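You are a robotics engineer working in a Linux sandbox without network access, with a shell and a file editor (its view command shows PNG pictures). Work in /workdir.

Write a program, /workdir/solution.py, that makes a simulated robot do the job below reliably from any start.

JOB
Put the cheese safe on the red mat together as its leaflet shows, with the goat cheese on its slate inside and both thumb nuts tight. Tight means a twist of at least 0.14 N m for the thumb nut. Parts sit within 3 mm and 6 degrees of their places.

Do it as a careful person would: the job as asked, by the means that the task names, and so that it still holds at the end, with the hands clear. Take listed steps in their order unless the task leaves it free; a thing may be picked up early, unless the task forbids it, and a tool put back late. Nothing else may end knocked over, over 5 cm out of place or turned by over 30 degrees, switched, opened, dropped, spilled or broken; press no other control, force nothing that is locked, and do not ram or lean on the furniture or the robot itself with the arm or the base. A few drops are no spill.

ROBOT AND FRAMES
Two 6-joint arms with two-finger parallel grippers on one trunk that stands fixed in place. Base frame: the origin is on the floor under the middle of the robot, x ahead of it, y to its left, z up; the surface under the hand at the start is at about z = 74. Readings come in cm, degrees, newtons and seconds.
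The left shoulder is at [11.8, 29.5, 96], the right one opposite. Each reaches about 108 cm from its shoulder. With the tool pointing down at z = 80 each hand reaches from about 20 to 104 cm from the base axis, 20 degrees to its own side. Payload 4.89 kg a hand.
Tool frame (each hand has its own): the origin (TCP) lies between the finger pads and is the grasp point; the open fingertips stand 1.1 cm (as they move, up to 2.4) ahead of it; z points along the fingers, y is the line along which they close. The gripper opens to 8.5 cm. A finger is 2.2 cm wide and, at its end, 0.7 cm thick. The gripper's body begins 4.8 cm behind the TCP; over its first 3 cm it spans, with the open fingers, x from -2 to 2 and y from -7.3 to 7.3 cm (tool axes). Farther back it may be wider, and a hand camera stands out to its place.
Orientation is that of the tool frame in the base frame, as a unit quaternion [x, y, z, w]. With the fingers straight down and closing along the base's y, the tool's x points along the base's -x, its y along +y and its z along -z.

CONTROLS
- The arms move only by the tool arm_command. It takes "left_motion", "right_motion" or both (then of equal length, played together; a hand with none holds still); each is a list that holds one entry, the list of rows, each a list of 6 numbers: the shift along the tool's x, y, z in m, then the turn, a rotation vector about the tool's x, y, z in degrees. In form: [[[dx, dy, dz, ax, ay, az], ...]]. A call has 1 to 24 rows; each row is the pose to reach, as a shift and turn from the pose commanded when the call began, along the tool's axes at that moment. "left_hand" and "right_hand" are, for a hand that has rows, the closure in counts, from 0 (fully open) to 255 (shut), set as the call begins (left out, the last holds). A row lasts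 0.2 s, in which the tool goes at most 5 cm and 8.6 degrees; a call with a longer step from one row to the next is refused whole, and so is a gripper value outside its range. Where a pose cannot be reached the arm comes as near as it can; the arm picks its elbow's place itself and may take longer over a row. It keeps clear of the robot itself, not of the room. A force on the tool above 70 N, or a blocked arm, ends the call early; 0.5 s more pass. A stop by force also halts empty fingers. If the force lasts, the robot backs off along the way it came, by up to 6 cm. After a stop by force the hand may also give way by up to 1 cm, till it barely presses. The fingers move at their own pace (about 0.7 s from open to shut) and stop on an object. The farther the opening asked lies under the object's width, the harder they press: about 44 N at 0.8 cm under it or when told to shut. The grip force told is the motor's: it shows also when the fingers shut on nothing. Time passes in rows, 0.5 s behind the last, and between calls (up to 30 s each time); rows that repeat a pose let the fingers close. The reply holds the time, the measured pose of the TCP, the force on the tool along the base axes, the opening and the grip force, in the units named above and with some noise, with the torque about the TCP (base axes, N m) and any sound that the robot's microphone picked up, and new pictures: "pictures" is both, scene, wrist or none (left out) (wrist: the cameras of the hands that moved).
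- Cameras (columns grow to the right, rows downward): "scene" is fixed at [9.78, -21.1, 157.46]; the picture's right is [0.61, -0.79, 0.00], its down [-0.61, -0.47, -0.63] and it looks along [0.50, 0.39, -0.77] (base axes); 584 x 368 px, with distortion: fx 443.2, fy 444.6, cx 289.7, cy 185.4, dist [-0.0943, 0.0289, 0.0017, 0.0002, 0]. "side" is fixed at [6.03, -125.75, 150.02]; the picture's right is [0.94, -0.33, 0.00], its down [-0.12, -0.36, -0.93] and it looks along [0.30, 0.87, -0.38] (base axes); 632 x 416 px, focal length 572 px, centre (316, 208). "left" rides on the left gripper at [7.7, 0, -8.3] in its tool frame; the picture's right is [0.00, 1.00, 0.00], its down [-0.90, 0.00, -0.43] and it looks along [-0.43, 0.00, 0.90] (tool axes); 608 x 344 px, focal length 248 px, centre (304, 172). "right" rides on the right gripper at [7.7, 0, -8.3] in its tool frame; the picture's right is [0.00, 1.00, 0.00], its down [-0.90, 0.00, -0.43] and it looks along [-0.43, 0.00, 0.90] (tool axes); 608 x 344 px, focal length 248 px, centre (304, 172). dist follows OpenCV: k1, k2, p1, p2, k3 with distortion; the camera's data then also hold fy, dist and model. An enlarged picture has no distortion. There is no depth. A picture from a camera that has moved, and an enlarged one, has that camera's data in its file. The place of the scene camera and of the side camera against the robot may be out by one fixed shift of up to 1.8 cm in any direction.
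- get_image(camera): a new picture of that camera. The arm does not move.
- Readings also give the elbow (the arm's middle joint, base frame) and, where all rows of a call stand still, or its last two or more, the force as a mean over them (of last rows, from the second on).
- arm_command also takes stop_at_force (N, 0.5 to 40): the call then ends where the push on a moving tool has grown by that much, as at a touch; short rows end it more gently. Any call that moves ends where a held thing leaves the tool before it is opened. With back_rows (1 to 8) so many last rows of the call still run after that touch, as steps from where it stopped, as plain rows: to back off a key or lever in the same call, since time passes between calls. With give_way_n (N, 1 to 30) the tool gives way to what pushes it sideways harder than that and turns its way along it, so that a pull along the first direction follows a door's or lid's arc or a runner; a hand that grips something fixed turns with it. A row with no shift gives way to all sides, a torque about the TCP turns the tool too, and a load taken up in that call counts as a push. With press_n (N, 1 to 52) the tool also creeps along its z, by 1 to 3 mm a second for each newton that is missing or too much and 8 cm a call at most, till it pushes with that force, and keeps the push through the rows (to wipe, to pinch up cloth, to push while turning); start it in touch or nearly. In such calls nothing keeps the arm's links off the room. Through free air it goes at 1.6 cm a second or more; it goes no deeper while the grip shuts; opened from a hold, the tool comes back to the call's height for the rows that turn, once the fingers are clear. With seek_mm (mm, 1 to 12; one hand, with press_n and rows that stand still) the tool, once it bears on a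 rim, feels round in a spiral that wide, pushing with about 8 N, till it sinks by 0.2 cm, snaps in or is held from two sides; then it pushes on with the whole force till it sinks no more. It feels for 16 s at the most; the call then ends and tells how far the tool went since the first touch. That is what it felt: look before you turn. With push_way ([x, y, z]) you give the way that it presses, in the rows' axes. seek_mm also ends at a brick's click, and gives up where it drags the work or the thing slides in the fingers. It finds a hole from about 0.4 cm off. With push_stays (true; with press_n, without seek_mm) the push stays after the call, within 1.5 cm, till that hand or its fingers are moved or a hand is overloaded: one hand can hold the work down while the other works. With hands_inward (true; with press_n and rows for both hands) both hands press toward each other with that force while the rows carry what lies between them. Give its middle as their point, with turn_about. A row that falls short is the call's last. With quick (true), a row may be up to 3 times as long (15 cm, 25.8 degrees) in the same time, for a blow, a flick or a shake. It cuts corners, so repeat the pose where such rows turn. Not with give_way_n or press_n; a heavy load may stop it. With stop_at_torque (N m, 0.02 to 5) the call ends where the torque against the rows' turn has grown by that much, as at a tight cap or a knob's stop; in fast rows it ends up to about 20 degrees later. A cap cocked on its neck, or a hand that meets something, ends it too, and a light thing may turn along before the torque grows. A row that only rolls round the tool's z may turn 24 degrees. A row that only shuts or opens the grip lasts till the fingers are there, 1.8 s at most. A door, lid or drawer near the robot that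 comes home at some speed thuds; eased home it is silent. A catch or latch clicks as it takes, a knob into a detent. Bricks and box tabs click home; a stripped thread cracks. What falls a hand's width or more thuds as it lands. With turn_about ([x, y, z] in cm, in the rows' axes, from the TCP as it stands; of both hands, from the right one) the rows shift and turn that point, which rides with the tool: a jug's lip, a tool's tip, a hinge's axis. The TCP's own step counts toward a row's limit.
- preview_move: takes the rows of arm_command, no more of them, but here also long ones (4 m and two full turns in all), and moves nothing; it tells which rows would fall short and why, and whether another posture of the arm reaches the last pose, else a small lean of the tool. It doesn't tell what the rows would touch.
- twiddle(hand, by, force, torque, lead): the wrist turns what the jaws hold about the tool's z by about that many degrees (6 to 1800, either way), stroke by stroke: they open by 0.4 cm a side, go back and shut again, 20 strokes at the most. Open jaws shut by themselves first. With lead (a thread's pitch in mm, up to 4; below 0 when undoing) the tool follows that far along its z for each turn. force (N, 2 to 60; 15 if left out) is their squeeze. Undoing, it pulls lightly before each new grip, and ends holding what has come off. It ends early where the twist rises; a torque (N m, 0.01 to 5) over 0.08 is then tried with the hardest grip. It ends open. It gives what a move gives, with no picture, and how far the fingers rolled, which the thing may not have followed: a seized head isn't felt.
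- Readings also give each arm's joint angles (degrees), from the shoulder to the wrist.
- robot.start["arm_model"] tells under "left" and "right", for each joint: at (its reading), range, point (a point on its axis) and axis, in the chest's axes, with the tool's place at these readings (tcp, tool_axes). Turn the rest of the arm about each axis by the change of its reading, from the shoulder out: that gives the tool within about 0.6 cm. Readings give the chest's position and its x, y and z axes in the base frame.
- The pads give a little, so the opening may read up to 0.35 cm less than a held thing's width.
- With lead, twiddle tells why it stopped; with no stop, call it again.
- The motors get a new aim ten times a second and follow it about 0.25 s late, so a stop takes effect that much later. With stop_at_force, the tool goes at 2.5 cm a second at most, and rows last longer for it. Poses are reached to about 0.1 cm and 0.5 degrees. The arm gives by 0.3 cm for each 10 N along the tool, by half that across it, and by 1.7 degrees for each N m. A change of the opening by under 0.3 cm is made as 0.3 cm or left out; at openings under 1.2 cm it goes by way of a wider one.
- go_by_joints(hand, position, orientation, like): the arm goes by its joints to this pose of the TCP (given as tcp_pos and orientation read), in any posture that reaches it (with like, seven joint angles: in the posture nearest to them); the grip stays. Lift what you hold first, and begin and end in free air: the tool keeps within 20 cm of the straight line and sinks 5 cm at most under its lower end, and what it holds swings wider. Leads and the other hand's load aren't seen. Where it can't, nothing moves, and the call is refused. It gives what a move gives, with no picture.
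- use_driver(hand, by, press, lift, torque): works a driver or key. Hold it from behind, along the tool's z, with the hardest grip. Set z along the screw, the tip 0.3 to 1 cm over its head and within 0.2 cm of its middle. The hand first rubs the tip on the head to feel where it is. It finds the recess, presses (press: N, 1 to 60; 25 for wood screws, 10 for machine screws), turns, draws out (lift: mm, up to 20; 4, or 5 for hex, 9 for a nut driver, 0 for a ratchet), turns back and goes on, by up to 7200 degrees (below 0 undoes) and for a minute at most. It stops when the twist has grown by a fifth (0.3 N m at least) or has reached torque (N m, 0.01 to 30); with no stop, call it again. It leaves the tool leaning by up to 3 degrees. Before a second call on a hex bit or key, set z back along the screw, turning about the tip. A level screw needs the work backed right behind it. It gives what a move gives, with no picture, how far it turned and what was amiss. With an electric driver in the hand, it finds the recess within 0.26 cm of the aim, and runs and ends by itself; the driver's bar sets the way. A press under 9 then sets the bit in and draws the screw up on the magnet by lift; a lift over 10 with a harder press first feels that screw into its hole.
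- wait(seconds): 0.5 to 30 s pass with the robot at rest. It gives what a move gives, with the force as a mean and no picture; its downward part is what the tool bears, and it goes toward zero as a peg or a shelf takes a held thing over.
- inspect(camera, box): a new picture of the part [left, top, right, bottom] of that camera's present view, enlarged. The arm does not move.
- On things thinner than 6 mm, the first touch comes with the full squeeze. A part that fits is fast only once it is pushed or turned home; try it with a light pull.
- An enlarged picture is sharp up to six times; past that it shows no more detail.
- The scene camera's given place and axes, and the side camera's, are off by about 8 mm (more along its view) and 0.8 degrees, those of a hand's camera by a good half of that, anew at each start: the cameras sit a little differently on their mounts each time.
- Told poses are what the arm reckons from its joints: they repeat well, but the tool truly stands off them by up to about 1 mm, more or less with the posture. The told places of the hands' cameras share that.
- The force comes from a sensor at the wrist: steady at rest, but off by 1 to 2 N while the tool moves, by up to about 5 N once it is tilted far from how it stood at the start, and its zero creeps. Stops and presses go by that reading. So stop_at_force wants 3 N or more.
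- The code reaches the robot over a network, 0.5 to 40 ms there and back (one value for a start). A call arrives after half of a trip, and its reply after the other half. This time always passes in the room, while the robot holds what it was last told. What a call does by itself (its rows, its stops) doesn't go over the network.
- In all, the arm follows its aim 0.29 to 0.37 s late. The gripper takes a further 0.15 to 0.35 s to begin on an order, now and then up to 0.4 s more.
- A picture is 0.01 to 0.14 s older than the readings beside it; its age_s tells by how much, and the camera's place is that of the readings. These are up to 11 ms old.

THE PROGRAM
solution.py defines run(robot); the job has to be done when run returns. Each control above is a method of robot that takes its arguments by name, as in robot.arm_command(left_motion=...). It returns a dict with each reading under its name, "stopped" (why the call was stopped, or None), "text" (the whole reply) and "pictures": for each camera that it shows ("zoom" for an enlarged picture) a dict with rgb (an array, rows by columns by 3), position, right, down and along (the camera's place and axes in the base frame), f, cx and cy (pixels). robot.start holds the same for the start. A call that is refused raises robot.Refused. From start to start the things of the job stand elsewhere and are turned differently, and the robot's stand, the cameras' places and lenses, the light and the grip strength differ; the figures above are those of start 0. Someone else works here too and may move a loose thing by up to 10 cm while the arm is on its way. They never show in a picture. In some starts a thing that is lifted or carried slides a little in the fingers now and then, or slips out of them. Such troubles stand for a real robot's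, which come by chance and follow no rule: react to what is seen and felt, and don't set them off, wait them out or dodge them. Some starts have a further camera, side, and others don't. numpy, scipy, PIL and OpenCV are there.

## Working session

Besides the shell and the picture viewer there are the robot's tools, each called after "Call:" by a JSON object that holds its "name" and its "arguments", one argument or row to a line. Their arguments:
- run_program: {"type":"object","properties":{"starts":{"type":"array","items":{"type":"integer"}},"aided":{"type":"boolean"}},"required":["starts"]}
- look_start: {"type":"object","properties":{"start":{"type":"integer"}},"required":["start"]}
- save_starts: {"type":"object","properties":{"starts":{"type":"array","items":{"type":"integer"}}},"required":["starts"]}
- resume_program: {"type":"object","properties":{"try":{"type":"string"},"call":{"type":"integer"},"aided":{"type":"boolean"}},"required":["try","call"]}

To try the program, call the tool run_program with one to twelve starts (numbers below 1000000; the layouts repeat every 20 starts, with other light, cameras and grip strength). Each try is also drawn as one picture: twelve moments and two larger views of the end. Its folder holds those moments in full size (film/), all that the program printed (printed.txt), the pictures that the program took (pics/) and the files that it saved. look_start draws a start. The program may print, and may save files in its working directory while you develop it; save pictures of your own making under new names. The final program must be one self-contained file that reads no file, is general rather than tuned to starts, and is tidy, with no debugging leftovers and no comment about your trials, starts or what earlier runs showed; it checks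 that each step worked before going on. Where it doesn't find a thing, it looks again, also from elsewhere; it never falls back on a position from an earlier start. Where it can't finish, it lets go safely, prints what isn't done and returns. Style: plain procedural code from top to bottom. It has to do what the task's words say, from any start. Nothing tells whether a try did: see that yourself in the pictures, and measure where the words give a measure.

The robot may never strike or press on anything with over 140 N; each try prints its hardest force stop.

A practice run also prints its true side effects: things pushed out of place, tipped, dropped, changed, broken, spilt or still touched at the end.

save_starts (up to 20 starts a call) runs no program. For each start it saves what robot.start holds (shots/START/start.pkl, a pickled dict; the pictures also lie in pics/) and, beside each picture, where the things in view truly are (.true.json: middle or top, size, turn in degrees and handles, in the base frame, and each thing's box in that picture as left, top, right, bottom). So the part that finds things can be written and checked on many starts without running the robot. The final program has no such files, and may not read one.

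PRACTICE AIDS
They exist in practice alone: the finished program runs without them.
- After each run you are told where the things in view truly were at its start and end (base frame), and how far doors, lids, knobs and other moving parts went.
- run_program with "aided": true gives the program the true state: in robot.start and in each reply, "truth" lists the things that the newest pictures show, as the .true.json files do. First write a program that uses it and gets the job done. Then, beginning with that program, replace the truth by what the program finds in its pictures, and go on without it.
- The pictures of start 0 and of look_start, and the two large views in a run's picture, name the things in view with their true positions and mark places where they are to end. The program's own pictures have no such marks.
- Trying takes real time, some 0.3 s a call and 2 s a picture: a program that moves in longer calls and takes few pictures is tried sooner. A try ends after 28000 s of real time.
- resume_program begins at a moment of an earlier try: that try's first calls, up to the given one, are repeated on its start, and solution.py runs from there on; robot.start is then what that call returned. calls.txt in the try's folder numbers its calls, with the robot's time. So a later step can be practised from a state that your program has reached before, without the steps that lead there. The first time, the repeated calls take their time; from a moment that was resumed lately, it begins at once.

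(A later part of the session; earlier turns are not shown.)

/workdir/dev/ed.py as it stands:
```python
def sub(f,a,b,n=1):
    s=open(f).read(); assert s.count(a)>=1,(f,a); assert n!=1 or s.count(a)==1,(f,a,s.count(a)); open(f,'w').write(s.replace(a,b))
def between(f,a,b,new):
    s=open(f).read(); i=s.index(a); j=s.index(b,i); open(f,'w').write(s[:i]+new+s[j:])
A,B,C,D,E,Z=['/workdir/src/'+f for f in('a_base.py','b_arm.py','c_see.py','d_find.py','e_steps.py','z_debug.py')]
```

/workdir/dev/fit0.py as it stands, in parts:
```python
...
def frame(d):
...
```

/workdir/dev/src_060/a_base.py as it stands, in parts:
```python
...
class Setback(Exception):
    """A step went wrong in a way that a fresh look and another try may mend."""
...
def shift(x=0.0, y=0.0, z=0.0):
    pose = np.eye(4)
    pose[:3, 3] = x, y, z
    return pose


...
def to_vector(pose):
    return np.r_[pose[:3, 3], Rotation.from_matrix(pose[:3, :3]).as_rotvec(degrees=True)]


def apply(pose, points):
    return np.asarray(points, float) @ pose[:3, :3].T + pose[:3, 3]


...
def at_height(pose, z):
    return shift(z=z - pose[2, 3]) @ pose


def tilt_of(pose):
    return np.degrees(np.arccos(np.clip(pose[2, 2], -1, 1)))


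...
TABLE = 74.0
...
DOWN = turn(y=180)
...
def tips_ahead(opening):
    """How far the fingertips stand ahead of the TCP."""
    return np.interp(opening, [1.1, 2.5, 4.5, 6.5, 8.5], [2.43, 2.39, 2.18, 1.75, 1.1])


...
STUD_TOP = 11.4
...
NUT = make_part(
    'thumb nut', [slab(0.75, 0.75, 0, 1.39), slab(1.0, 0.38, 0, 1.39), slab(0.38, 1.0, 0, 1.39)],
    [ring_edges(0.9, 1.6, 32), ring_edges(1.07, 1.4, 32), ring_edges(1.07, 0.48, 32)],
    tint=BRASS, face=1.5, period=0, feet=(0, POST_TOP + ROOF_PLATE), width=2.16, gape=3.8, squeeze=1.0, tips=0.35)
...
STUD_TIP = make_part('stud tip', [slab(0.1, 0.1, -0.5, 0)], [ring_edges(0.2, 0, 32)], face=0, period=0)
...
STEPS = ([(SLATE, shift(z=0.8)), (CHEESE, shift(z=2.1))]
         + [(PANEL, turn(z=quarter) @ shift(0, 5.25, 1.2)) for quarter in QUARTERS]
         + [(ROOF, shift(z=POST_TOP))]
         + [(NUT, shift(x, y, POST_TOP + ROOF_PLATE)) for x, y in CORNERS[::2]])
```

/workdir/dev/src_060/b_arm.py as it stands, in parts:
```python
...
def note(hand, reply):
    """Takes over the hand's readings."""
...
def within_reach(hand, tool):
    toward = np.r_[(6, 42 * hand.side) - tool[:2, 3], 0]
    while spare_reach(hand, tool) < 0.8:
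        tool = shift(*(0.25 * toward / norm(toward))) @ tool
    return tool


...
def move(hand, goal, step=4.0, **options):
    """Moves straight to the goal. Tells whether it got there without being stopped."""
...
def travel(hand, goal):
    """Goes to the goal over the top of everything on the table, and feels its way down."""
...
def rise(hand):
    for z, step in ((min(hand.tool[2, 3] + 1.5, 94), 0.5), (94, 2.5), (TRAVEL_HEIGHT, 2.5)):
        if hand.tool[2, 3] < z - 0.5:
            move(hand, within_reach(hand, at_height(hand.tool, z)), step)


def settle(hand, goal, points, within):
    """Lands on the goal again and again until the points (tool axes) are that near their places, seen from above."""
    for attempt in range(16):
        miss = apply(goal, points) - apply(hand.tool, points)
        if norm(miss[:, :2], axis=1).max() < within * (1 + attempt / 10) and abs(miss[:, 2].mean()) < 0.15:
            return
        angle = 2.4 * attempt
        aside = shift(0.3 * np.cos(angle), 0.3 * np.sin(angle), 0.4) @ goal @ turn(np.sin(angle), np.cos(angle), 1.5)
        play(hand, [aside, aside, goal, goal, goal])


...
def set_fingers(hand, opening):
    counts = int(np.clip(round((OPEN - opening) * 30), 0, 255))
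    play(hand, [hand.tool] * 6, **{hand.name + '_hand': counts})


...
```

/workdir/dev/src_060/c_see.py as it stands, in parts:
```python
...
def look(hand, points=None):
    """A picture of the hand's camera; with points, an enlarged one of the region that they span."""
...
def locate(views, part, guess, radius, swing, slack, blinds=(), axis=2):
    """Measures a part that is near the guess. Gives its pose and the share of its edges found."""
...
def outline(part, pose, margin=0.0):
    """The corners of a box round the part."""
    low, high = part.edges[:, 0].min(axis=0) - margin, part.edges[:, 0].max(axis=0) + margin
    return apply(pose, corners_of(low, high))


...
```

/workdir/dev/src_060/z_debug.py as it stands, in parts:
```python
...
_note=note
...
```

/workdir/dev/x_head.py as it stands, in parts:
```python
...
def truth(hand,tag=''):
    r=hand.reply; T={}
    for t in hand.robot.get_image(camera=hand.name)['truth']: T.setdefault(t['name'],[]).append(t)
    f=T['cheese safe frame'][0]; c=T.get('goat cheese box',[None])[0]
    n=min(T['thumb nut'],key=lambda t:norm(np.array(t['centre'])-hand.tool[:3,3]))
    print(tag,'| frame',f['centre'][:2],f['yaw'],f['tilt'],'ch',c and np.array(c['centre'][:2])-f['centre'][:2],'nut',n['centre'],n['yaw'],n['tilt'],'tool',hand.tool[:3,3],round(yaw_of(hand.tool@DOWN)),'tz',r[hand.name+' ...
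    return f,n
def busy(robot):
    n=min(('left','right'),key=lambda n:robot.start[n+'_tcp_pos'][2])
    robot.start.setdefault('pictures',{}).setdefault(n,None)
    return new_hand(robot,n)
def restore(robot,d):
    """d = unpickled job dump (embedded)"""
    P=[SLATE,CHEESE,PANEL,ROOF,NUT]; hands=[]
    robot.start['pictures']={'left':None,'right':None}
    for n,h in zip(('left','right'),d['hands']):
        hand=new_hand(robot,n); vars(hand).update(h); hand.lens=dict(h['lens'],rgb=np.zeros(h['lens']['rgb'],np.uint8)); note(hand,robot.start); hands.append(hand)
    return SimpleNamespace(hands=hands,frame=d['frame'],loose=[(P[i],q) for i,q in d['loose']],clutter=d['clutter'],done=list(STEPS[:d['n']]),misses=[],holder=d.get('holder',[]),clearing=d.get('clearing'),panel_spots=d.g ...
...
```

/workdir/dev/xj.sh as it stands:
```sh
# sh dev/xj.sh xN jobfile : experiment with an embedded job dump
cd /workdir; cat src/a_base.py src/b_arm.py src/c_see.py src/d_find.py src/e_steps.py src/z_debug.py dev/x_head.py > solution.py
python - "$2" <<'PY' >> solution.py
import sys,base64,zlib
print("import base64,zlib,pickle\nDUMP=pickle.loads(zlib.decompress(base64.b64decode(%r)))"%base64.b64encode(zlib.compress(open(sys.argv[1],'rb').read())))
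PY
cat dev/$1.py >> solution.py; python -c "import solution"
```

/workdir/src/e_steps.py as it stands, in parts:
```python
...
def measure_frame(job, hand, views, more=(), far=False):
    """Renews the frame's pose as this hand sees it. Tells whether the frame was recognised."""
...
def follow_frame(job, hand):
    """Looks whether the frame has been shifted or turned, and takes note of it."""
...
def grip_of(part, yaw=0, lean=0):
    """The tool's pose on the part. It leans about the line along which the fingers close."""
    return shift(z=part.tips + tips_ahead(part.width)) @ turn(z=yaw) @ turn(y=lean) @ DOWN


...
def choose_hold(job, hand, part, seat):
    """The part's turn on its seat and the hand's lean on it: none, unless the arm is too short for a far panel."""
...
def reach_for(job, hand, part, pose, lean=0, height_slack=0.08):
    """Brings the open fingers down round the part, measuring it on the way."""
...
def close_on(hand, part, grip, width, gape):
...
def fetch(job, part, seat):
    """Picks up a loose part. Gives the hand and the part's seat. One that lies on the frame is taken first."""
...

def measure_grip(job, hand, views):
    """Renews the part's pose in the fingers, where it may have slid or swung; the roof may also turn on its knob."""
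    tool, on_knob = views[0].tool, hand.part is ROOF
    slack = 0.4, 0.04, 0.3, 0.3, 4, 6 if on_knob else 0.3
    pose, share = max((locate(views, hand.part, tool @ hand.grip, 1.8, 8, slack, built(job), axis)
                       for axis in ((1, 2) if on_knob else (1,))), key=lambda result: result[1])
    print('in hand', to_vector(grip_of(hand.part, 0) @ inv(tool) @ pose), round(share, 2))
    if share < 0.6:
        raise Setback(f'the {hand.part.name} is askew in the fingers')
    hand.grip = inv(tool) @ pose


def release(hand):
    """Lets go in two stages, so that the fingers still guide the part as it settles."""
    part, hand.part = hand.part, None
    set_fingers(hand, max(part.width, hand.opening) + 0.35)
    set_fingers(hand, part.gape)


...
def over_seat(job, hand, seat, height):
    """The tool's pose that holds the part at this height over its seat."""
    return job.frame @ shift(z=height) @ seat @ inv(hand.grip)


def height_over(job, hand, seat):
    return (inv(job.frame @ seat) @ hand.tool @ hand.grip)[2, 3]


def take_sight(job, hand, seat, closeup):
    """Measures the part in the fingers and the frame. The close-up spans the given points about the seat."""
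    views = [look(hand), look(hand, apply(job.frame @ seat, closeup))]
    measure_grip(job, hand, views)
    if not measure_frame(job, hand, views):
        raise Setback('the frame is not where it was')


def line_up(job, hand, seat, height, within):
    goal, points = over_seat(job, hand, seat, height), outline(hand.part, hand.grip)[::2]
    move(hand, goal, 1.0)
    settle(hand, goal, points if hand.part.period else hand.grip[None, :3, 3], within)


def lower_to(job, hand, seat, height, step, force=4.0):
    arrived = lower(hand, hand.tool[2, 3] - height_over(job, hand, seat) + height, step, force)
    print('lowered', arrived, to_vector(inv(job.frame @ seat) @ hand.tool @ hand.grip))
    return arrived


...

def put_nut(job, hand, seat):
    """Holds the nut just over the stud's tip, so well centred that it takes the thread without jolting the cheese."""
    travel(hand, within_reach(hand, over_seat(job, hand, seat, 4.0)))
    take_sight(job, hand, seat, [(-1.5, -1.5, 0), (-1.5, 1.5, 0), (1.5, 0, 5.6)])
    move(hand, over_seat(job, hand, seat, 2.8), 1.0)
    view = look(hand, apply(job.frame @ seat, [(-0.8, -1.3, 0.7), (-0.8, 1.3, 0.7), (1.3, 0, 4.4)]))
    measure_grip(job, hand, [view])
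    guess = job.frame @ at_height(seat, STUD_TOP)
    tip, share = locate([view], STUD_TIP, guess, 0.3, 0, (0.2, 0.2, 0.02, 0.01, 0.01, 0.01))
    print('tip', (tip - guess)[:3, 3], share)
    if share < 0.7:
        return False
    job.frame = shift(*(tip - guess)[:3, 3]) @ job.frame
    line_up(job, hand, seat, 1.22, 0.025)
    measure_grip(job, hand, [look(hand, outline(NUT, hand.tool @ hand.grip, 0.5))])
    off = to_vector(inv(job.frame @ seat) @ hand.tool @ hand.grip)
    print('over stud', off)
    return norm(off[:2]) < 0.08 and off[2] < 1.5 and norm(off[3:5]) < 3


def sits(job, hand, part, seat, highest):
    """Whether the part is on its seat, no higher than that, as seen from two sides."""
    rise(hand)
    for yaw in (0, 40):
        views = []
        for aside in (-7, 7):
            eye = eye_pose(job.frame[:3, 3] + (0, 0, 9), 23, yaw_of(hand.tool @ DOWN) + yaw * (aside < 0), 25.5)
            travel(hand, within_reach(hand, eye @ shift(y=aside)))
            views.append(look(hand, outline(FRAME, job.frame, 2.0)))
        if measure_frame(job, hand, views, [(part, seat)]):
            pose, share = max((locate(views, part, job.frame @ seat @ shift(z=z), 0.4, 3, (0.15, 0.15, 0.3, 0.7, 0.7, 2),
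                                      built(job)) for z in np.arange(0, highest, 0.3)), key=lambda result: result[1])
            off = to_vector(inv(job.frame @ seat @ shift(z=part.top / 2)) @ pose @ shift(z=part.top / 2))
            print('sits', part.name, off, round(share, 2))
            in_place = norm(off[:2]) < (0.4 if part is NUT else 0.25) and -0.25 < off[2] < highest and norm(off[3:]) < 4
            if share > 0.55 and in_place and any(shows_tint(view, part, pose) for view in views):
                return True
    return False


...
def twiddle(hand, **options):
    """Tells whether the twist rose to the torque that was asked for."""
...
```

View /tmp/a.jpg

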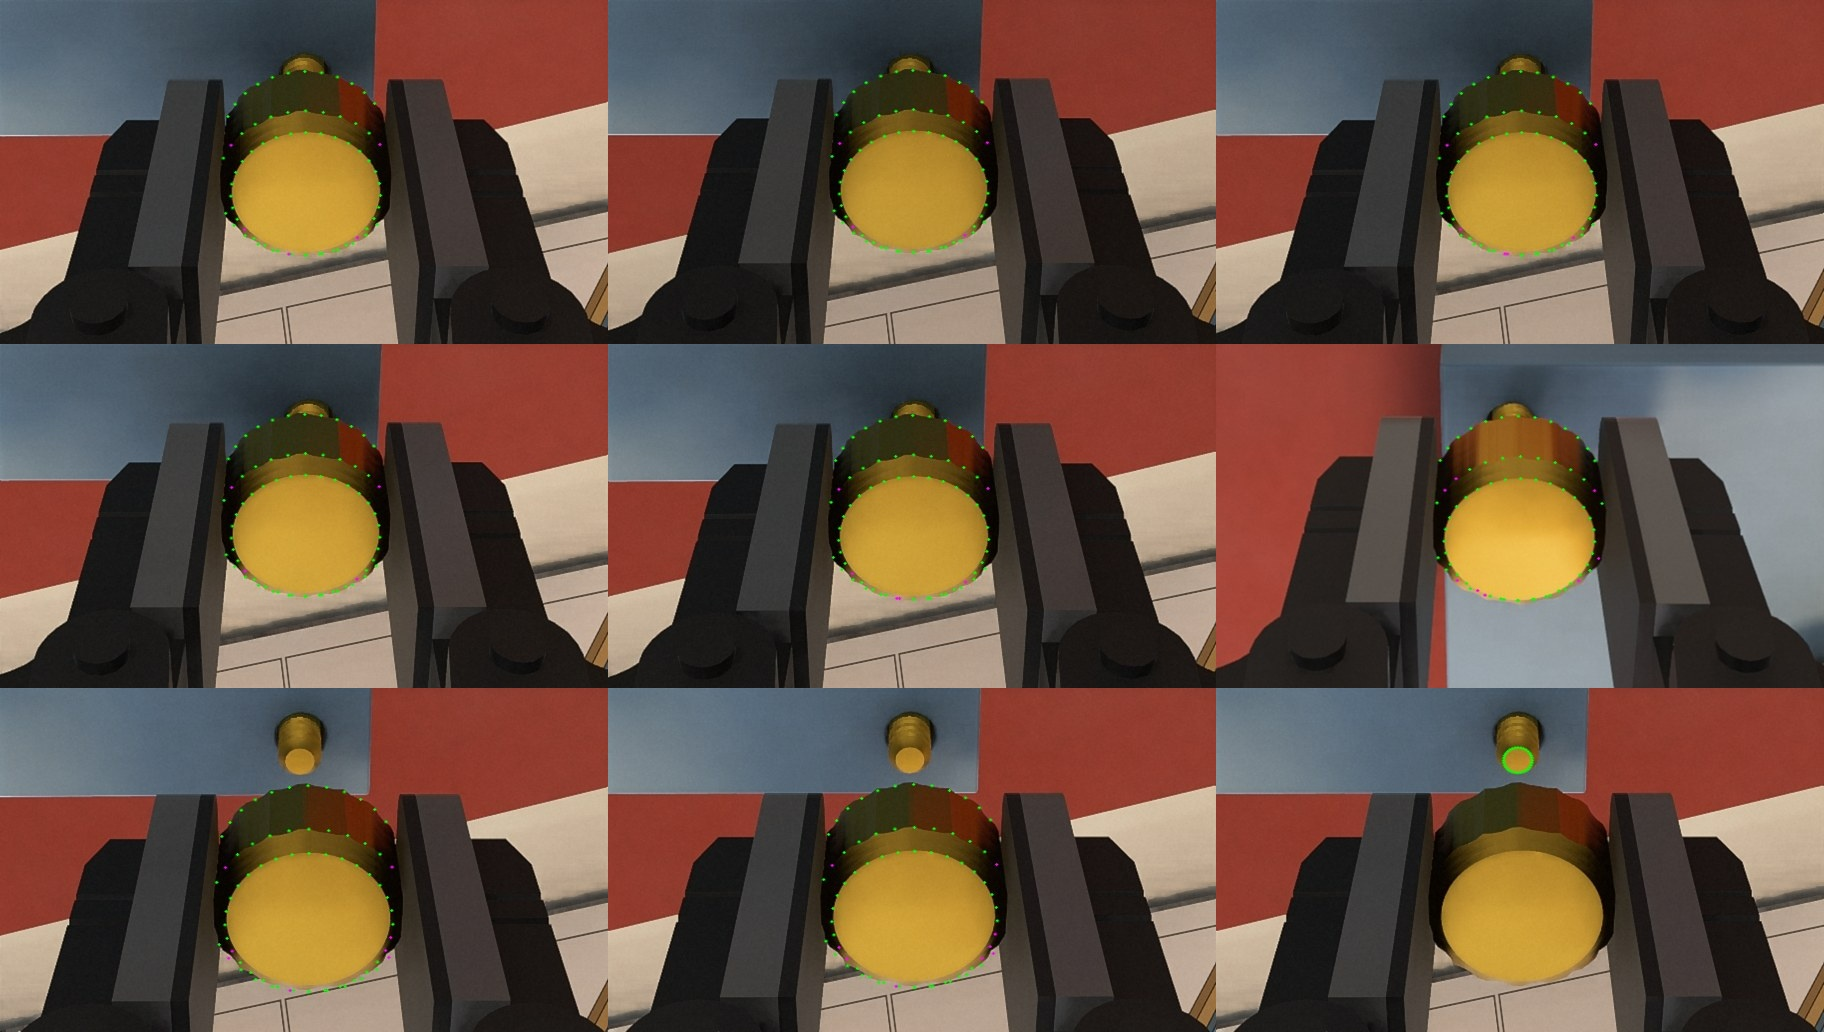

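```bash
cd /workdir; cat > dev/x18.py <<'E'

def run(robot):
    hand=busy(robot); hand.part=None
    truth(hand,'start'); _b.print(hand.reply[hand.name+'_contact_force'],hand.reply[hand.name+'_gripper_force'])
    set_fingers(hand,max(2.16,hand.opening)+0.35); truth(hand,'open1'); _b.print(hand.reply[hand.name+'_contact_force'])
    set_fingers(hand,3.8); truth(hand,'open2')
    rise(hand); truth(hand,'up')
print=_b.print
E
sh dev/xj.sh x18 $(ls runs/060_start67/job_8_*.pkl|head -1)
```

```text
(no output)
```

Call:
{"name": "resume_program", "arguments": {
  "try": "060_start67",
  "call": 484,
  "aided": true
}}

```text
start 67: the program ran to its end; ended at 1068 s after 9 calls; force stops 0; side effects: none; picture: runs/061_start67/film.png
truly, at the start (base frame, cm): cheese safe frame middle [59.4, -1.7, 79.7], turned 164.0 degrees; cheese slate middle [64.8, -20.0, 74.6], turned 76.0 degrees; goat cheese box middle [72.2, -9.8, 75.4], turned -44.0 degrees; gauze panel middle [48.5, 16.4, 78.7], turned -75.0 degrees; gauze panel middle [52.5, 17.5, 78.7], turned -75.0 degrees; gauze panel middle [56.6, 18.6, 78.7], turned -75.0 degrees; gauze panel middle [60.6, 19.8, 78.7], turned -75.0 degrees; cheese safe roof middle [43.7, -20.7, 75.6], turned 23.0 degrees; thumb nut middle [47.8, 3.7, 74.8], turned 90.0 degrees; thumb nut middle [39.6, 22.8, 74.8], turned -21.0 degrees; small valve middle [57.0, 35.0, 77.7], turned -40.0 degrees; transformer cover middle [68.0, 33.5, 76.3], turned -90.0 degrees; small valve middle [51.0, 35.0, 77.7], turned -125.0 degrees; control knob middle [57.5, 28.7, 74.9], turned -130.0 degrees; control knob middle [51.0, 28.7, 74.9], turned -30.0 degrees; short valve holder middle [54.0, 35.0, 74.8], turned -90.0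 degrees
truly, at the end (base frame, cm): cheese safe frame middle [60.0, -1.6, 79.7], turned 162.0 degrees; cheese slate middle [60.1, -1.6, 75.4], turned 72.0 degrees; goat cheese box middle [60.2, -1.3, 77.5], turned -97.0 degrees; gauze panel middle [55.1, 0.0, 79.4], turned -108.0 degrees; gauze panel middle [61.7, 3.3, 79.4], turned -18.0 degrees; gauze panel middle [58.4, -6.6, 79.4], turned -18.0 degrees; gauze panel middle [65.1, -3.3, 79.4], turned -108.0 degrees; cheese safe roof middle [60.0, -1.7, 85.4], turned -18.0 degrees; thumb nut middle [53.2, -5.1, 85.5], turned 51.0 degrees; thumb nut middle [66.8, 1.8, 86.1], turned -22.0 degrees; leaflet middle [87.6, -2.3, 87.3], turned -91.0 degrees; panel holder middle [54.6, 18.1, 74.8], turned -75.0 degrees; grinding cone middle [52.0, -40.0, 74.9], turned -90.0 degrees; grinder spindle middle [57.0, -50.0, 80.7], turned -90.0 degrees; grinding ring middle [52.0, -60.0, 74.9], turned -90.0 degrees; control knob middle [57.5, 28.7, 74.9], turned -130.0 degrees
start | frame [59.3, -1.9] 164.0 0 ch [0. 0.] nut [66.1, 1.8, 86.5] -27.0 1 tool [66.13  1.79 88.45] -16 tz 0.02 2.17
[1.2, 0.4, -1.9] 20.8
open1 | frame [60.0, -1.6] 162.0 0 ch [0.2 0.3] nut [66.8, 1.8, 86.1] -22.0 0 tool [66.14  1.81 88.45] -16 tz 0.03 2.52
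[1.5, 1.2, -1.1]
open2 | frame [60.0, -1.6] 162.0 0 ch [0.2 0.3] nut [66.8, 1.8, 86.1] -22.0 0 tool [66.14  1.81 88.45] -16 tz 0.03 3.85
up | frame [60.0, -1.6] 162.0 0 ch [0.2 0.3] nut [66.8, 1.8, 86.1] -22.0 0 tool [66.21  1.79 97.54] -16 tz -0.01 3.85
```

```bash
cd /workdir; cat > dev/j1.py <<'E'
import glob,re,sys,numpy as np
np.set_printoptions(precision=2,suppress=True,linewidth=200)
def vec(l): return np.array([float(x) for x in l[l.rindex('[')+1:].strip(' ]').split(']')[0].split()])
for d in sorted(sum([glob.glob(f'/workdir/runs/{a}_*') for a in sys.argv[1:]],[])):
    try: L=open(d+'/log.txt').read().split('\n')
    except: continue
    for i,l in enumerate(L):
        if l.startswith('over stud') and 'roof' in L[i+1]:
            before=[x for x in L[:i] if ' roof ' in x and 't=' in x][-1]
            ih=[x for x in L[:i] if x.startswith('in hand')][-3:]
            s=[x for x in L[i:] if x.startswith('sits')][0]
            j=L.index(s,i); k=[n for n in range(j,len(L)) if L[n].startswith('sits thumb')]
            fin=[x for x in L[:k[1]] if ' roof ' in x and 't=' in x][-1] if len(k)>1 else L[i+1]
            dd=(vec(L[i+1])-vec(before))[[0,1,5]]; d2=(vec(fin)-vec(L[i+1]))[[0,1,5]]
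            print(d[-12:],'over',vec(l)[:3],'inhand z',np.array([vec(x)[2] for x in ih]),'sits z',vec(s)[2],'release',dd,'***' if np.hypot(*dd[:2])>.25 or abs(dd[2])>.7 else '','tighten',d2)
E
python dev/j1.py 036 039 050 060
```

```text
/036_start40 over [0.06 0.04 1.1 ] inhand z [0.02 0.06 0.02] sits z 0.6 release [ 0.06 -0.09 -0.19]  tighten [-0.09  0.   -0.61]
/036_start40 over [0.03 0.07 1.  ] inhand z [0.05 0.08 0.06] sits z 0.59 release [-0.01  0.07 -0.32]  tighten [-0.09  0.19 -1.5 ]
/036_start41 over [-0.05 -0.    1.04] inhand z [0.01 0.04 0.04] sits z 0.6 release [ 0.03  0.02 -0.52]  tighten [-0.08 -0.25 -1.68]
/036_start41 over [-0.03  0.01  0.98] inhand z [-0.05 -0.03 -0.06] sits z 0.61 release [-0.06 -0.03  0.11]  tighten [-0.23 -0.07 -0.48]
/036_start42 over [-0.07  0.01  1.22] inhand z [ 0.02 -0.05  0.12] sits z 0.58 release [-0.01  0.    0.12]  tighten [-0.04 -0.13 -0.84]
/036_start42 over [0.   0.01 1.11] inhand z [-0.14 -0.14 -0.13] sits z 0.6 release [-0.01  0.01  0.06]  tighten [-0.17  0.03 -0.38]
/036_start44 over [ 0.01 -0.    1.02] inhand z [0.01 0.03 0.02] sits z 0.72 release [ 0.03  0.02 -0.02]  tighten [ 0.09 -0.13 -0.34]
/036_start44 over [-0.05 -0.05  1.08] inhand z [-0.02  0.    0.01] sits z 0.57 release [-0.01  0.02  0.08]  tighten [-0.08  0.03 -0.3 ]
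/036_start45 over [ 0.02 -0.    1.07] inhand z [ 0.02 -0.01 -0.04] sits z 0.6 release [0.05 0.   0.02]  tighten [ 0.05  0.19 -2.25]
/036_start45 over [-0.01 -0.01  1.  ] inhand z [-0.    0.03  0.02] sits z 0.65 release [-0.05  0.01  0.09]  tighten [-0.15 -0.07 -0.14]
/036_start50 over [-0.05 -0.01  1.07] inhand z [0.08 0.07 0.07] sits z 0.56 release [0.05 0.01 0.12]  tighten [-0.04  0.   -0.28]
/036_start50 over [-0.01  0.02  1.  ] inhand z [0.1  0.16 0.04] sits z 0.56 release [ 0.02 -0.03  0.18]  tighten [0.01 0.21 0.2 ]
/036_start51 over [ 0.03 -0.04  1.07] inhand z [-0.01 -0.03  0.01] sits z 0.61 release [ 0.06 -0.02 -0.04]  tighten [-0.07 -0.03 -0.2 ]
/036_start51 over [-0.02 -0.01  1.04] inhand z [-0.1  -0.09 -0.09] sits z 0.56 release [ 0.03  0.01 -0.04]  tighten [-0.02  0.    0.13]
/036_start54 over [-0.02 -0.04  0.96] inhand z [0.09 0.14 0.09] sits z 0.65 release [ 0.07  0.06 -0.12]  tighten [ 0.02 -0.07 -0.9 ]
/036_start54 over [-0.01  0.01  1.09] inhand z [0.05 0.08 0.1 ] sits z 0.58 release [0.   0.01 0.01]  tighten [-0.01  0.01  0.19]
/036_start55 over [ 0.01 -0.03  0.98] inhand z [ 0.08  0.13 -0.02] sits z 0.63 release [ 0.   -0.01  0.13]  tighten [-0.99 -1.03  8.4 ]
/036_start55 over [0.01 0.02 1.11] inhand z [-0.04 -0.04 -0.03] sits z 0.64 release [-0.01  0.03  0.18]  tighten [-0.36 -0.15 -0.97]
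/039_start57 over [0.   0.03 1.1 ] inhand z [0.05 0.08 0.09] sits z 0.59 release [ 0.01 -0.01 -0.03]  tighten [ 0.02 -0.13 -0.64]
/039_start57 over [-0.02  0.01  1.03] inhand z [-0.05 -0.01 -0.02] sits z 0.63 release [0.01 0.03 0.08]  tighten [-0.29  0.06 -0.44]
/039_start58 over [-0.04  0.    1.07] inhand z [0.13 0.17 0.19] sits z 0.6 release [0.19 0.   0.54]  tighten [ 0.18 -0.01 -2.93]
/039_start58 over [-0.01  0.05  1.1 ] inhand z [0.07 0.12 0.14] sits z 0.59 release [ 0.   -0.01  0.11]  tighten [-0.09  0.04 -0.51]
/039_start59 over [ 0.02 -0.04  1.1 ] inhand z [-0.02 -0.1  -0.1 ] sits z 0.63 release [-0.04 -0.04 -0.1 ]  tighten [-0.12 -0.05 -1.32]
/039_start59 over [ 0.01 -0.02  1.01] inhand z [-0.01  0.04  0.01] sits z 0.59 release [ 0.09 -0.01 -0.21]  tighten [-0.04  0.08  0.38]
050_start100 over [0.04 0.   1.05] inhand z [0.04 0.09 0.08] sits z 0.62 release [ 0.07 -0.06  0.14]  tighten [ 0.34  0.33 -4.7 ]
050_start100 over [-0.03  0.03  1.03] inhand z [-0.03 -0.03 -0.03] sits z 0.61 release [-0.05  0.    0.11]  tighten [-0.22  0.04 -1.14]
050_start101 over [ 0.   -0.    1.07] inhand z [-0.04  0.08  0.07] sits z 0.65 release [ 0.03 -0.04  0.08]  tighten [ 0.23  0.22 -2.58]
050_start101 over [ 0.01 -0.01  1.03] inhand z [-0.01 -0.02 -0.02] sits z 0.67 release [ 0.03  0.01 -0.01]  tighten [-0.03  0.05 -0.72]
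050_start102 over [-0.03  0.    1.05] inhand z [-0.12 -0.1  -0.11] sits z 0.6 release [ 0.04 -0.01  0.13]  tighten [-0.05  0.09 -1.27]
050_start102 over [ 0.04 -0.06  0.92] inhand z [ 0.04  0.07 -0.07] sits z 0.61 release [0.   0.   0.08]  tighten [-0.11  0.01 -0.31]
050_start103 over [-0.02  0.02  1.05] inhand z [-0.01  0.03  0.02] sits z 0.63 release [-0.04 -0.01  0.03]  tighten [-0.02 -0.03 -0.27]
050_start103 over [0.02 0.01 1.04] inhand z [-0.04 -0.06 -0.06] sits z 0.62 release [ 0.08 -0.02  0.16]  tighten [ 0.09  0.18 -0.78]
050_start104 over [-0.03  0.01  0.97] inhand z [-0.01  0.02  0.01] sits z 0.59 release [0.06 0.02 0.17]  tighten [ 0.08 -0.07  0.01]
050_start104 over [-0.03 -0.03  1.05] inhand z [-1.54 -1.57 -1.56] sits z 0.3 release [ 0.01  0.04 -0.04]  tighten [-0.02 -0.02  0.14]
050_start105 over [0.05 0.03 1.07] inhand z [0.11 0.16 0.19] sits z 0.59 release [0.06 0.02 0.81] *** tighten [-0.14 -0.09 -0.59]
050_start105 over [-0.07  0.01  1.06] inhand z [-0.05 -0.02 -0.03] sits z 0.63 release [0.   0.04 0.01]  tighten [-0.16  0.07 -0.83]
/060_start60 over [-0.02  0.02  1.19] inhand z [0.14 0.11 0.11] sits z 0.64 release [ 0.04 -0.03  0.05]  tighten [-0.07  0.01 -0.4 ]
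/060_start60 over [-0.03  0.    1.24] inhand z [0.01 0.05 0.08] sits z 0.56 release [0.   0.03 0.03]  tighten [-0.01  0.02 -0.3 ]
/060_start61 over [-0.05 -0.01  1.21] inhand z [0.09 0.13 0.12] sits z 0.59 release [ 0.03 -0.01  0.15]  tighten [ 0.24  0.15 -3.19]
/060_start61 over [ 0.01 -0.02  1.21] inhand z [0.02 0.04 0.04] sits z 0.6 release [-0.01 -0.01  0.06]  tighten [-0.11 -0.02 -0.31]
/060_start62 over [-0.01  0.02  1.22] inhand z [-0.01  0.04  0.06] sits z 0.62 release [ 0.07 -0.04 -0.12]  tighten [ 0.59  0.38 -6.73]
/060_start62 over [0.04 0.04 1.16] inhand z [ 0.05  0.07 -0.01] sits z 0.59 release [0.01 0.   0.01]  tighten [-0.09  0.05 -0.03]
/060_start63 over [-0.01  0.02  1.22] inhand z [-0.07 -0.06 -0.05] sits z 0.56 release [-0.02 -0.01 -0.12]  tighten [-0.2  -0.03 -0.57]
/060_start63 over [-0.04 -0.02  1.3 ] inhand z [0.01 0.02 0.03] sits z 0.63 release [ 0.06 -0.05  0.03]  tighten [ 0.1   0.14 -0.28]
/060_start64 over [-0.02 -0.01  1.25] inhand z [-0.06 -0.05 -0.04] sits z 0.61 release [ 0.02 -0.02  0.  ]  tighten [-0.01  0.09 -1.12]
/060_start64 over [0.01 0.   1.17] inhand z [0.02 0.07 0.05] sits z 0.57 release [0.11 0.03 0.11]  tighten [-0.26  0.37 -2.01]
/060_start65 over [ 0.06 -0.03  1.14] inhand z [0.17 0.19 0.18] sits z 0.62 release [ 0.06 -0.09 -0.48]  tighten [-0.16  0.02 -0.95]
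/060_start65 over [0.03 0.01 1.25] inhand z [-0.09 -0.1  -0.11] sits z 0.59 release [-0.01  0.02  0.07]  tighten [-0.04  0.11 -0.81]
/060_start66 over [0.01 0.01 1.2 ] inhand z [0.08 0.09 0.11] sits z 0.6 release [0.1  0.03 0.2 ]  tighten [ 0.16 -0.14 -0.77]
/060_start66 over [ 0.03 -0.02  1.27] inhand z [0.02 0.01 0.02] sits z 0.6 release [0.04 0.04 0.37]  tighten [ 0.04  0.03 -0.81]
/060_start67 over [-0.03  0.04  1.21] inhand z [0.02 0.02 0.03] sits z 0.59 release [-0.02 -0.02 -0.05]  tighten [-0.06 -0.13 -0.32]
/060_start67 over [ 0.01 -0.01  1.14] inhand z [0.09 0.23 0.13] sits z 0.42 release [ 0.7   0.19 -2.21] *** tighten [ 0.11 -0.02 -0.8 ]
```

```bash
cd /workdir; cat > dev/x19.py <<'E'

def run(robot):
    job=restore(robot,DUMP); hand=job.hands[0]; seat=STEPS[8][1]; job.done=list(STEPS[:8])
    def st():
        T={}
        for t in robot.get_image(camera=hand.name)['truth']: T.setdefault(t['name'],[]).append(t)
        f=T['cheese safe frame'][0]; c=T.get('goat cheese box',[f])[0]
        n=min(T['thumb nut'],key=lambda t:norm(np.array(t['centre'])-hand.tool[:3,3]))
        return np.r_[f['centre'][:2],f['yaw']],np.array(c['centre'][:2])-f['centre'][:2],np.r_[n['centre'],n['tilt']]
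    def roof():
        hand.part=None; v=[look(hand)]; measure_frame(job,hand,v,far=False); return to_vector(job.frame)[[0,1,5]]
    def drop(tag):
        a=roof(); s0=st()
        set_fingers(hand,2.16+0.35); set_fingers(hand,3.8)
        b=roof(); s1=st()
        _b.print(tag,'true h %.2f'%(s0[2][2]-85.45),'jolt',b-a,'cheese',s0[1],s1[1],'nut z %.2f'%(s1[2][2]-85.45),'tilt',s0[2][3],s1[2][3],flush=True)
        return s1[2][3]<2 and s1[2][2]<86.3
    move(hand,shift(z=0.3)@hand.tool,0.1)
    ok=drop('first')
    for dx,dy,h in TRIALS:
        if not ok: break
        job.loose=[]; rise(hand); follow_frame(job,hand)
        reach_for(job,hand,NUT,at_height(job.frame,TABLE)@seat@shift(z=0.6),height_slack=0.3)
        r=note(hand,robot.twiddle(hand=hand.name,by=-1500,force=20,lead=-1.0))
        if hand.opening>2.3: r=note(hand,robot.twiddle(hand=hand.name,by=-1500,force=20,lead=-1.0))
        if hand.opening>2.3: _b.print('not off',r['stopped']); break
        set_fingers(hand,1.16)
        t0=hand.tool.copy(); s=st(); h0=s[2][2]-85.45
        nut=shift(*s[2][:3]); 
        move(hand,shift(z=1.0)@hand.tool,0.2)
        # the stud axis passes through the nut as it came off
        tip=shift(z=tips_ahead(2.16)-0.6); goal=shift(z=h-h0)@t0@shift(dx,dy)
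        move(hand,shift(z=0.5)@goal,0.2); settle(hand,goal,[(0,0,2)],0.025)
        ok=drop(f'{dx} {dy} {h} (off at {h0:.2f}, tool tilt {tilt_of(t0@DOWN):.1f})')
TRIALS=[(0,0,1.45),(0.1,0,1.45),(0,0.1,1.45),(0.15,0,1.45),(0.1,0,1.22),(0,0,1.05),(-0.1,0,1.45),(0.2,0,1.45),(0.1,0,1.05),(0.1,0,1.7),(0.25,0,1.45)]
E
sh dev/xj.sh x19 $(ls runs/060_start67/job_8_*.pkl|head -1)
```

```text
(no output)
```

Call:
{"name": "resume_program", "arguments": {
  "try": "060_start67",
  "call": 484,
  "aided": true
}}

```text
start 67: the program ran to its end; ended at 1740 s after 244 calls; force stops 0; side effects: none; picture: runs/062_start67/film.png
truly, at the start (base frame, cm): cheese safe frame middle [59.4, -1.7, 79.7], turned 164.0 degrees; cheese slate middle [64.8, -20.0, 74.6], turned 76.0 degrees; goat cheese box middle [72.2, -9.8, 75.4], turned -44.0 degrees; gauze panel middle [48.5, 16.4, 78.7], turned -75.0 degrees; gauze panel middle [52.5, 17.5, 78.7], turned -75.0 degrees; gauze panel middle [56.6, 18.6, 78.7], turned -75.0 degrees; gauze panel middle [60.6, 19.8, 78.7], turned -75.0 degrees; cheese safe roof middle [43.7, -20.7, 75.6], turned 23.0 degrees; thumb nut middle [47.8, 3.7, 74.8], turned 90.0 degrees; thumb nut middle [39.6, 22.8, 74.8], turned -21.0 degrees; small valve middle [57.0, 35.0, 77.7], turned -40.0 degrees; transformer cover middle [68.0, 33.5, 76.3], turned -90.0 degrees; small valve middle [51.0, 35.0, 77.7], turned -125.0 degrees; control knob middle [57.5, 28.7, 74.9], turned -130.0 degrees; control knob middle [51.0, 28.7, 74.9], turned -30.0 degrees; short valve holder middle [54.0, 35.0, 74.8], turned -90.0 degrees
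truly, at the end (base frame, cm): cheese safe frame middle [58.9, -1.8, 79.7], turned 169.0 degrees; cheese slate middle [58.9, -1.8, 75.4], turned 79.0 degrees; goat cheese box middle [58.9, -1.7, 77.5], turned -85.0 degrees; gauze panel middle [53.8, -0.8, 79.4], turned -101.0 degrees; gauze panel middle [59.9, 3.3, 79.4], turned -11.0 degrees; gauze panel middle [57.9, -6.9, 79.4], turned -11.0 degrees; gauze panel middle [64.0, -2.8, 79.4], turned -101.0 degrees; cheese safe roof middle [58.9, -1.8, 85.4], turned -11.0 degrees; thumb nut middle [52.6, -6.0, 85.5], turned 58.0 degrees; thumb nut middle [63.8, 1.8, 85.5], turned -108.0 degrees; leaflet middle [87.6, -2.3, 87.3], turned -91.0 degrees; panel holder middle [54.6, 18.1, 74.8], turned -75.0 degrees; control knob middle [57.5, 28.7, 74.9], turned -130.0 degrees; control knob middle [51.0, 28.7, 74.9], turned -30.0 degrees; transformer cover middle [68.0, 33.5, 76.3], turned -90.0 degrees; grinding cone middle [52.0, -40.0, 74.9], turned -90.0 degrees
first true h 1.25 jolt [0.01 0.02 0.19] cheese [0. 0.] [0.1 0. ] nut z 0.65 tilt 1.0 0.0
1126 STOP 1125.8 it has come off its thread and is still held [65.96, 1.95, 88.74]
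0 0 1.45 (off at 1.15, tool tilt 0.3) true h 1.35 jolt [ 0.01  0.   -0.01] cheese [0. 0.] [0. 0.] nut z 0.65 tilt 0.0 0.0
1207 STOP 1207.1 it has come off its thread and is still held [65.86, 2.0, 88.75]
0.1 0 1.45 (off at 1.15, tool tilt 0.3) true h 1.35 jolt [ 0.    0.01 -0.14] cheese [0. 0.] [0. 0.] nut z 0.65 tilt 0.0 0.0
1280 STOP 1279.5 it has come off its thread and is still held [65.88, 2.0, 88.67]
0 0.1 1.45 (off at 1.15, tool tilt 0.3) true h 1.45 jolt [-0.    0.    0.04] cheese [0.1 0. ] [0.1 0. ] nut z 0.65 tilt 0.0 0.0
1353 STOP 1353.0 it has come off its thread and is still held [65.86, 2.11, 88.77]
0.15 0 1.45 (off at 1.15, tool tilt 0.2) true h 1.35 jolt [-0.03  0.04 -0.32] cheese [0. 0.] [0.  0.1] nut z 0.65 tilt 0.0 0.0
1428 STOP 1427.7 it has come off its thread and is still held [65.81, 2.14, 88.72]
0.1 0 1.22 (off at 1.15, tool tilt 0.2) true h 1.25 jolt [ 0.   -0.   -0.01] cheese [0.1 0.1] [0.1 0. ] nut z 0.65 tilt 0.0 0.0
1504 STOP 1503.5 it has come off its thread and is still held [65.75, 2.19, 88.79]
0 0 1.05 (off at 1.15, tool tilt 0.6) true h 0.95 jolt [ 0.01 -0.   -0.11] cheese [0.  0.1] [0.  0.1] nut z 0.65 tilt 0.0 0.0
1574 STOP 1574.2 it has come off its thread and is still held [65.72, 2.25, 88.78]
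-0.1 0 1.45 (off at 1.05, tool tilt 0.6) true h 1.55 jolt [-0.01 -0.02  0.16] cheese [0. 0.] [0. 0.] nut z 0.65 tilt 0.0 0.0
1650 STOP 1650.3 it has come off its thread and is still held [65.67, 2.32, 88.71]
0.2 0 1.45 (off at 1.15, tool tilt 0.6) true h 1.35 jolt [ 0.01 -0.01 -0.11] cheese [0.1 0. ] [0.1 0. ] nut z 0.65 tilt 0.0 0.0
1722 STOP 1722.2 it has come off its thread and is still held [65.67, 2.61, 88.81]
0.1 0 1.05 (off at 1.15, tool tilt 0.4) true h 0.95 jolt [-0.02 -0.02  0.06] cheese [0.1 0.1] [0.  0.1] nut z 0.05 tilt 0.0 180.0
```

```bash
cd /workdir; python - <<'E'
import re
s=open('dev/x19.py').read()
s=s[:s.index('TRIALS=[')]+'TRIALS=[(0.1,0,1.7),(-0.1,0.05,1.7),(0,-0.1,1.6),(0.12,0,1.6),(0,0,1.9),(-0.15,0,1.5),(0.1,0.1,1.5),(0.1,0,1.9),(0,0,2.1),(0.1,0,1.15),(0.1,0,1.1)]\n'
s=s.replace("move(hand,shift(z=0.3)@hand.tool,0.1)","move(hand,shift(z=0.6)@hand.tool,0.1)")
s=s.replace("        tip=shift(z=tips_ahead(2.16)-0.6); goal=shift(z=h-h0)@t0@shift(dx,dy)\n","""        move(hand,shift(z=1.0)@hand.tool,0.2); hand.part=None; measure_frame(job,hand,[look(hand)])
        guess=job.frame@at_height(seat,STUD_TOP); tp,sh=locate([look(hand,apply(job.frame@seat,[(-0.8,-1.3,0.7),(-0.8,1.3,0.7),(1.3,0,4.4)]))],STUD_TIP,guess,0.3,0,(0.2,0.2,0.02,0.01,0.01,0.01))
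        g=inv(t0)@nut; g=np.array([0,0,g[2,3]]); n0,_=locate([look(hand,outline(NUT,hand.tool@shift(*g)@DOWN@shift(z=-.8),0.5))],NUT,hand.tool@shift(*g)@DOWN@shift(z=-.8),0.5,0,(0.4,0.04,0.02,0.3,4,0.3))
        off=(tp-n0)[:3,3]; goal=shift(off[0],off[1],(t0[2,3]+h-h0)-hand.tool[2,3])@hand.tool@shift(dx,dy)
""")
s=s.replace("move(hand,shift(z=0.5)@goal,0.2)","move(hand,shift(z=0.3)@goal,0.2)")
open('dev/x19.py','w').write(s)
E
sh dev/xj.sh x19 $(ls runs/060_start67/job_8_*.pkl|head -1)
```

```text
(no output)
```

Call:
{"name": "resume_program", "arguments": {
  "try": "060_start67",
  "call": 484,
  "aided": true
}}

```text
start 67: the program ran to its end; ended at 1065 s after 7 calls; force stops 0; side effects: none; picture: runs/063_start67/film.png
truly, at the start (base frame, cm): cheese safe frame middle [59.4, -1.7, 79.7], turned 164.0 degrees; cheese slate middle [64.8, -20.0, 74.6], turned 76.0 degrees; goat cheese box middle [72.2, -9.8, 75.4], turned -44.0 degrees; gauze panel middle [48.5, 16.4, 78.7], turned -75.0 degrees; gauze panel middle [52.5, 17.5, 78.7], turned -75.0 degrees; gauze panel middle [56.6, 18.6, 78.7], turned -75.0 degrees; gauze panel middle [60.6, 19.8, 78.7], turned -75.0 degrees; cheese safe roof middle [43.7, -20.7, 75.6], turned 23.0 degrees; thumb nut middle [47.8, 3.7, 74.8], turned 90.0 degrees; thumb nut middle [39.6, 22.8, 74.8], turned -21.0 degrees; small valve middle [57.0, 35.0, 77.7], turned -40.0 degrees; transformer cover middle [68.0, 33.5, 76.3], turned -90.0 degrees; small valve middle [51.0, 35.0, 77.7], turned -125.0 degrees; control knob middle [57.5, 28.7, 74.9], turned -130.0 degrees; control knob middle [51.0, 28.7, 74.9], turned -30.0 degrees; short valve holder middle [54.0, 35.0, 74.8], turned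 -90.0 degrees
truly, at the end (base frame, cm): cheese safe frame middle [59.4, -1.9, 79.7], turned 163.0 degrees; cheese slate middle [59.5, -1.8, 75.4], turned 73.0 degrees; goat cheese box middle [59.5, -1.8, 77.5], turned -92.0 degrees; gauze panel middle [54.4, -0.4, 79.4], turned -107.0 degrees; gauze panel middle [61.0, 3.2, 79.4], turned -17.0 degrees; gauze panel middle [58.0, -6.9, 79.4], turned -16.0 degrees; gauze panel middle [64.5, -3.4, 79.4], turned -107.0 degrees; cheese safe roof middle [59.4, -1.9, 85.4], turned -16.0 degrees; thumb nut middle [52.7, -5.5, 85.5], turned 52.0 degrees; thumb nut middle [64.2, 3.3, 85.5], turned 163.0 degrees; leaflet middle [87.6, -2.3, 87.3], turned -91.0 degrees; panel holder middle [54.6, 18.1, 74.8], turned -75.0 degrees; control knob middle [57.5, 28.7, 74.9], turned -130.0 degrees; control knob middle [51.0, 28.7, 74.9], turned -30.0 degrees; transformer cover middle [68.0, 33.5, 76.3], turned -90.0 degrees; grinding cone middle [52.0, -40.0, 74.9], turned -90.0 degrees
first true h 1.55 jolt [ 0.11  0.02 -0.49] cheese [0. 0.] [0.1 0.1] nut z 0.05 tilt 1.0 180.0
```

```bash
cd /workdir; python - <<'E'
exec(open('dev/ed.py').read())
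sub(E,'''def measure_grip(job, hand, views):''','''def measure_grip(job, hand, views, slide=0.3):''')
sub(E,'slack = 0.4, 0.04, 0.3, 0.3, 4,','slack = 0.4, 0.04, slide, 0.3, 4,')
between(E,'def put_nut','def sits','''def feel_height(job, hand, seat):
    """Touches the roof with the nut, which tells its height in the fingers better than a picture does."""
    spot = shift(*(-0.43 * seat[:2, 3])) @ seat
    for height in (3.0, 0.6):
        move(hand, over_seat(job, hand, spot, height), 0.8)
    if lower_to(job, hand, spot, -0.6, 0.05, 3.0):
        raise Setback('the thumb nut did not touch the roof')
    hand.grip = inv(hand.tool) @ shift(z=-height_over(job, hand, spot)) @ hand.tool @ hand.grip
    move(hand, shift(z=2.8) @ hand.tool, 0.5)


def put_nut(job, hand, seat):
    """Holds the nut just over the stud's tip, from where it sinks onto the thread without jolting the cheese."""
    travel(hand, within_reach(hand, over_seat(job, hand, seat, 4.0)))
    take_sight(job, hand, seat, [(-1.5, -1.5, 0), (-1.5, 1.5, 0), (1.5, 0, 5.6)])
    feel_height(job, hand, seat)
    move(hand, over_seat(job, hand, seat, 2.8), 1.0)
    view = look(hand, apply(job.frame @ seat, [(-0.8, -1.3, 0.7), (-0.8, 1.3, 0.7), (1.3, 0, 4.4)]))
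    measure_grip(job, hand, [view], 0.005)
    guess = job.frame @ at_height(seat, STUD_TOP)
    tip, share = locate([view], STUD_TIP, guess, 0.3, 0, (0.2, 0.2, 0.005, 0.01, 0.01, 0.01))
    print('tip', (tip - guess)[:3, 3], share)
    if share < 0.7:
        return False
    job.frame = shift(*(tip - guess)[:3, 3]) @ job.frame
    line_up(job, hand, seat, 1.27, 0.025)
    measure_grip(job, hand, [look(hand, outline(NUT, hand.tool @ hand.grip, 0.5))], 0.005)
    off = to_vector(inv(job.frame @ seat @ shift(z=1.27)) @ hand.tool @ hand.grip)
    print('over stud', off)
    return norm(off[:2]) < 0.07 and abs(off[2]) < 0.1 and norm(off[3:5]) < 3


''')
sub(B,'and abs(miss[:, 2].mean()) < 0.15:','and abs(miss[:, 2].mean()) < 3 * within:')
E
cat > dev/x20.py <<'E'

def run(robot):
    job=restore(robot,DUMP); seat=STEPS[len(job.done)][1]
    def st(hand):
        T={}
        for t in robot.get_image(camera=hand.name)['truth']: T.setdefault(t['name'],[]).append(t)
        f=T['cheese safe frame'][0]; c=T.get('goat cheese box',[f])[0]
        n=min(T['thumb nut'],key=lambda t:norm(np.array(t['centre'])-hand.tool[:3,3]))
        return np.r_[f['centre'][:2],f['yaw']],np.array(c['centre'][:2])-f['centre'][:2],np.r_[n['centre'],n['tilt']]
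    def roof(hand):
        measure_frame(job,hand,[look(hand)]); return to_vector(job.frame)[[0,1,5]]
    hand,seat=fetch(job,NUT,seat)
    for k in range(N):
        n=0
        while not put_nut(job,hand,seat) and n<5: n+=1
        off=to_vector(inv(job.frame@seat)@hand.tool@hand.grip); g=to_vector(grip_of(NUT,0)@hand.grip)
        a=roof(hand); s0=st(hand); release(hand); b=roof(hand); s1=st(hand)
        _b.print(k,'retries',n,off[:3],'true h %.2f'%(s0[2][2]-85.45),'jolt',b-a,'cheese',s1[1],'nut z %.2f'%(s1[2][2]-85.45),'tilt',s1[2][3])
        if s1[2][3]>2 or s1[2][2]<85.7: break
        job.loose=[]; rise(hand); follow_frame(job,hand)
        reach_for(job,hand,NUT,at_height(job.frame,TABLE)@seat@shift(z=0.6),height_slack=0.3)
        for _ in range(3):
            if hand.opening>2.3: r=_note(hand,robot.twiddle(hand=hand.name,by=-1500,force=20,lead=-1.0))
        if hand.opening>2.3: _b.print('not off',r['stopped']); break
        close_on(hand,NUT,grip_of(NUT),NUT.width,NUT.gape); rise(hand)
        seat,_=choose_hold(job,hand,NUT,seat); follow_frame(job,hand)
N=12
E
for s in 67 65 60; do ls runs/060_start$s/job_[78]_*; done; awk '$2>981 && $2<984' runs/060_start67/calls.txt
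```

```text
runs/060_start67/job_7_707.3.pkl
runs/060_start67/job_8_982.4.pkl
runs/060_start65/job_7_1083.1.pkl
runs/060_start65/job_7_803.8.pkl
runs/060_start65/job_7_837.2.pkl
runs/060_start65/job_7_961.2.pkl
runs/060_start65/job_8_1429.9.pkl
runs/060_start65/job_8_1550.0.pkl
runs/060_start60/job_7_647.4.pkl
runs/060_start60/job_8_929.0.pkl
427 982.4 s arm_command
428 982.4 s inspect
429 983.9 s arm_command
```

```bash
cd /workdir; sh dev/xj.sh x20 runs/060_start67/job_8_982.4.pkl
```

```text
(no output)
```

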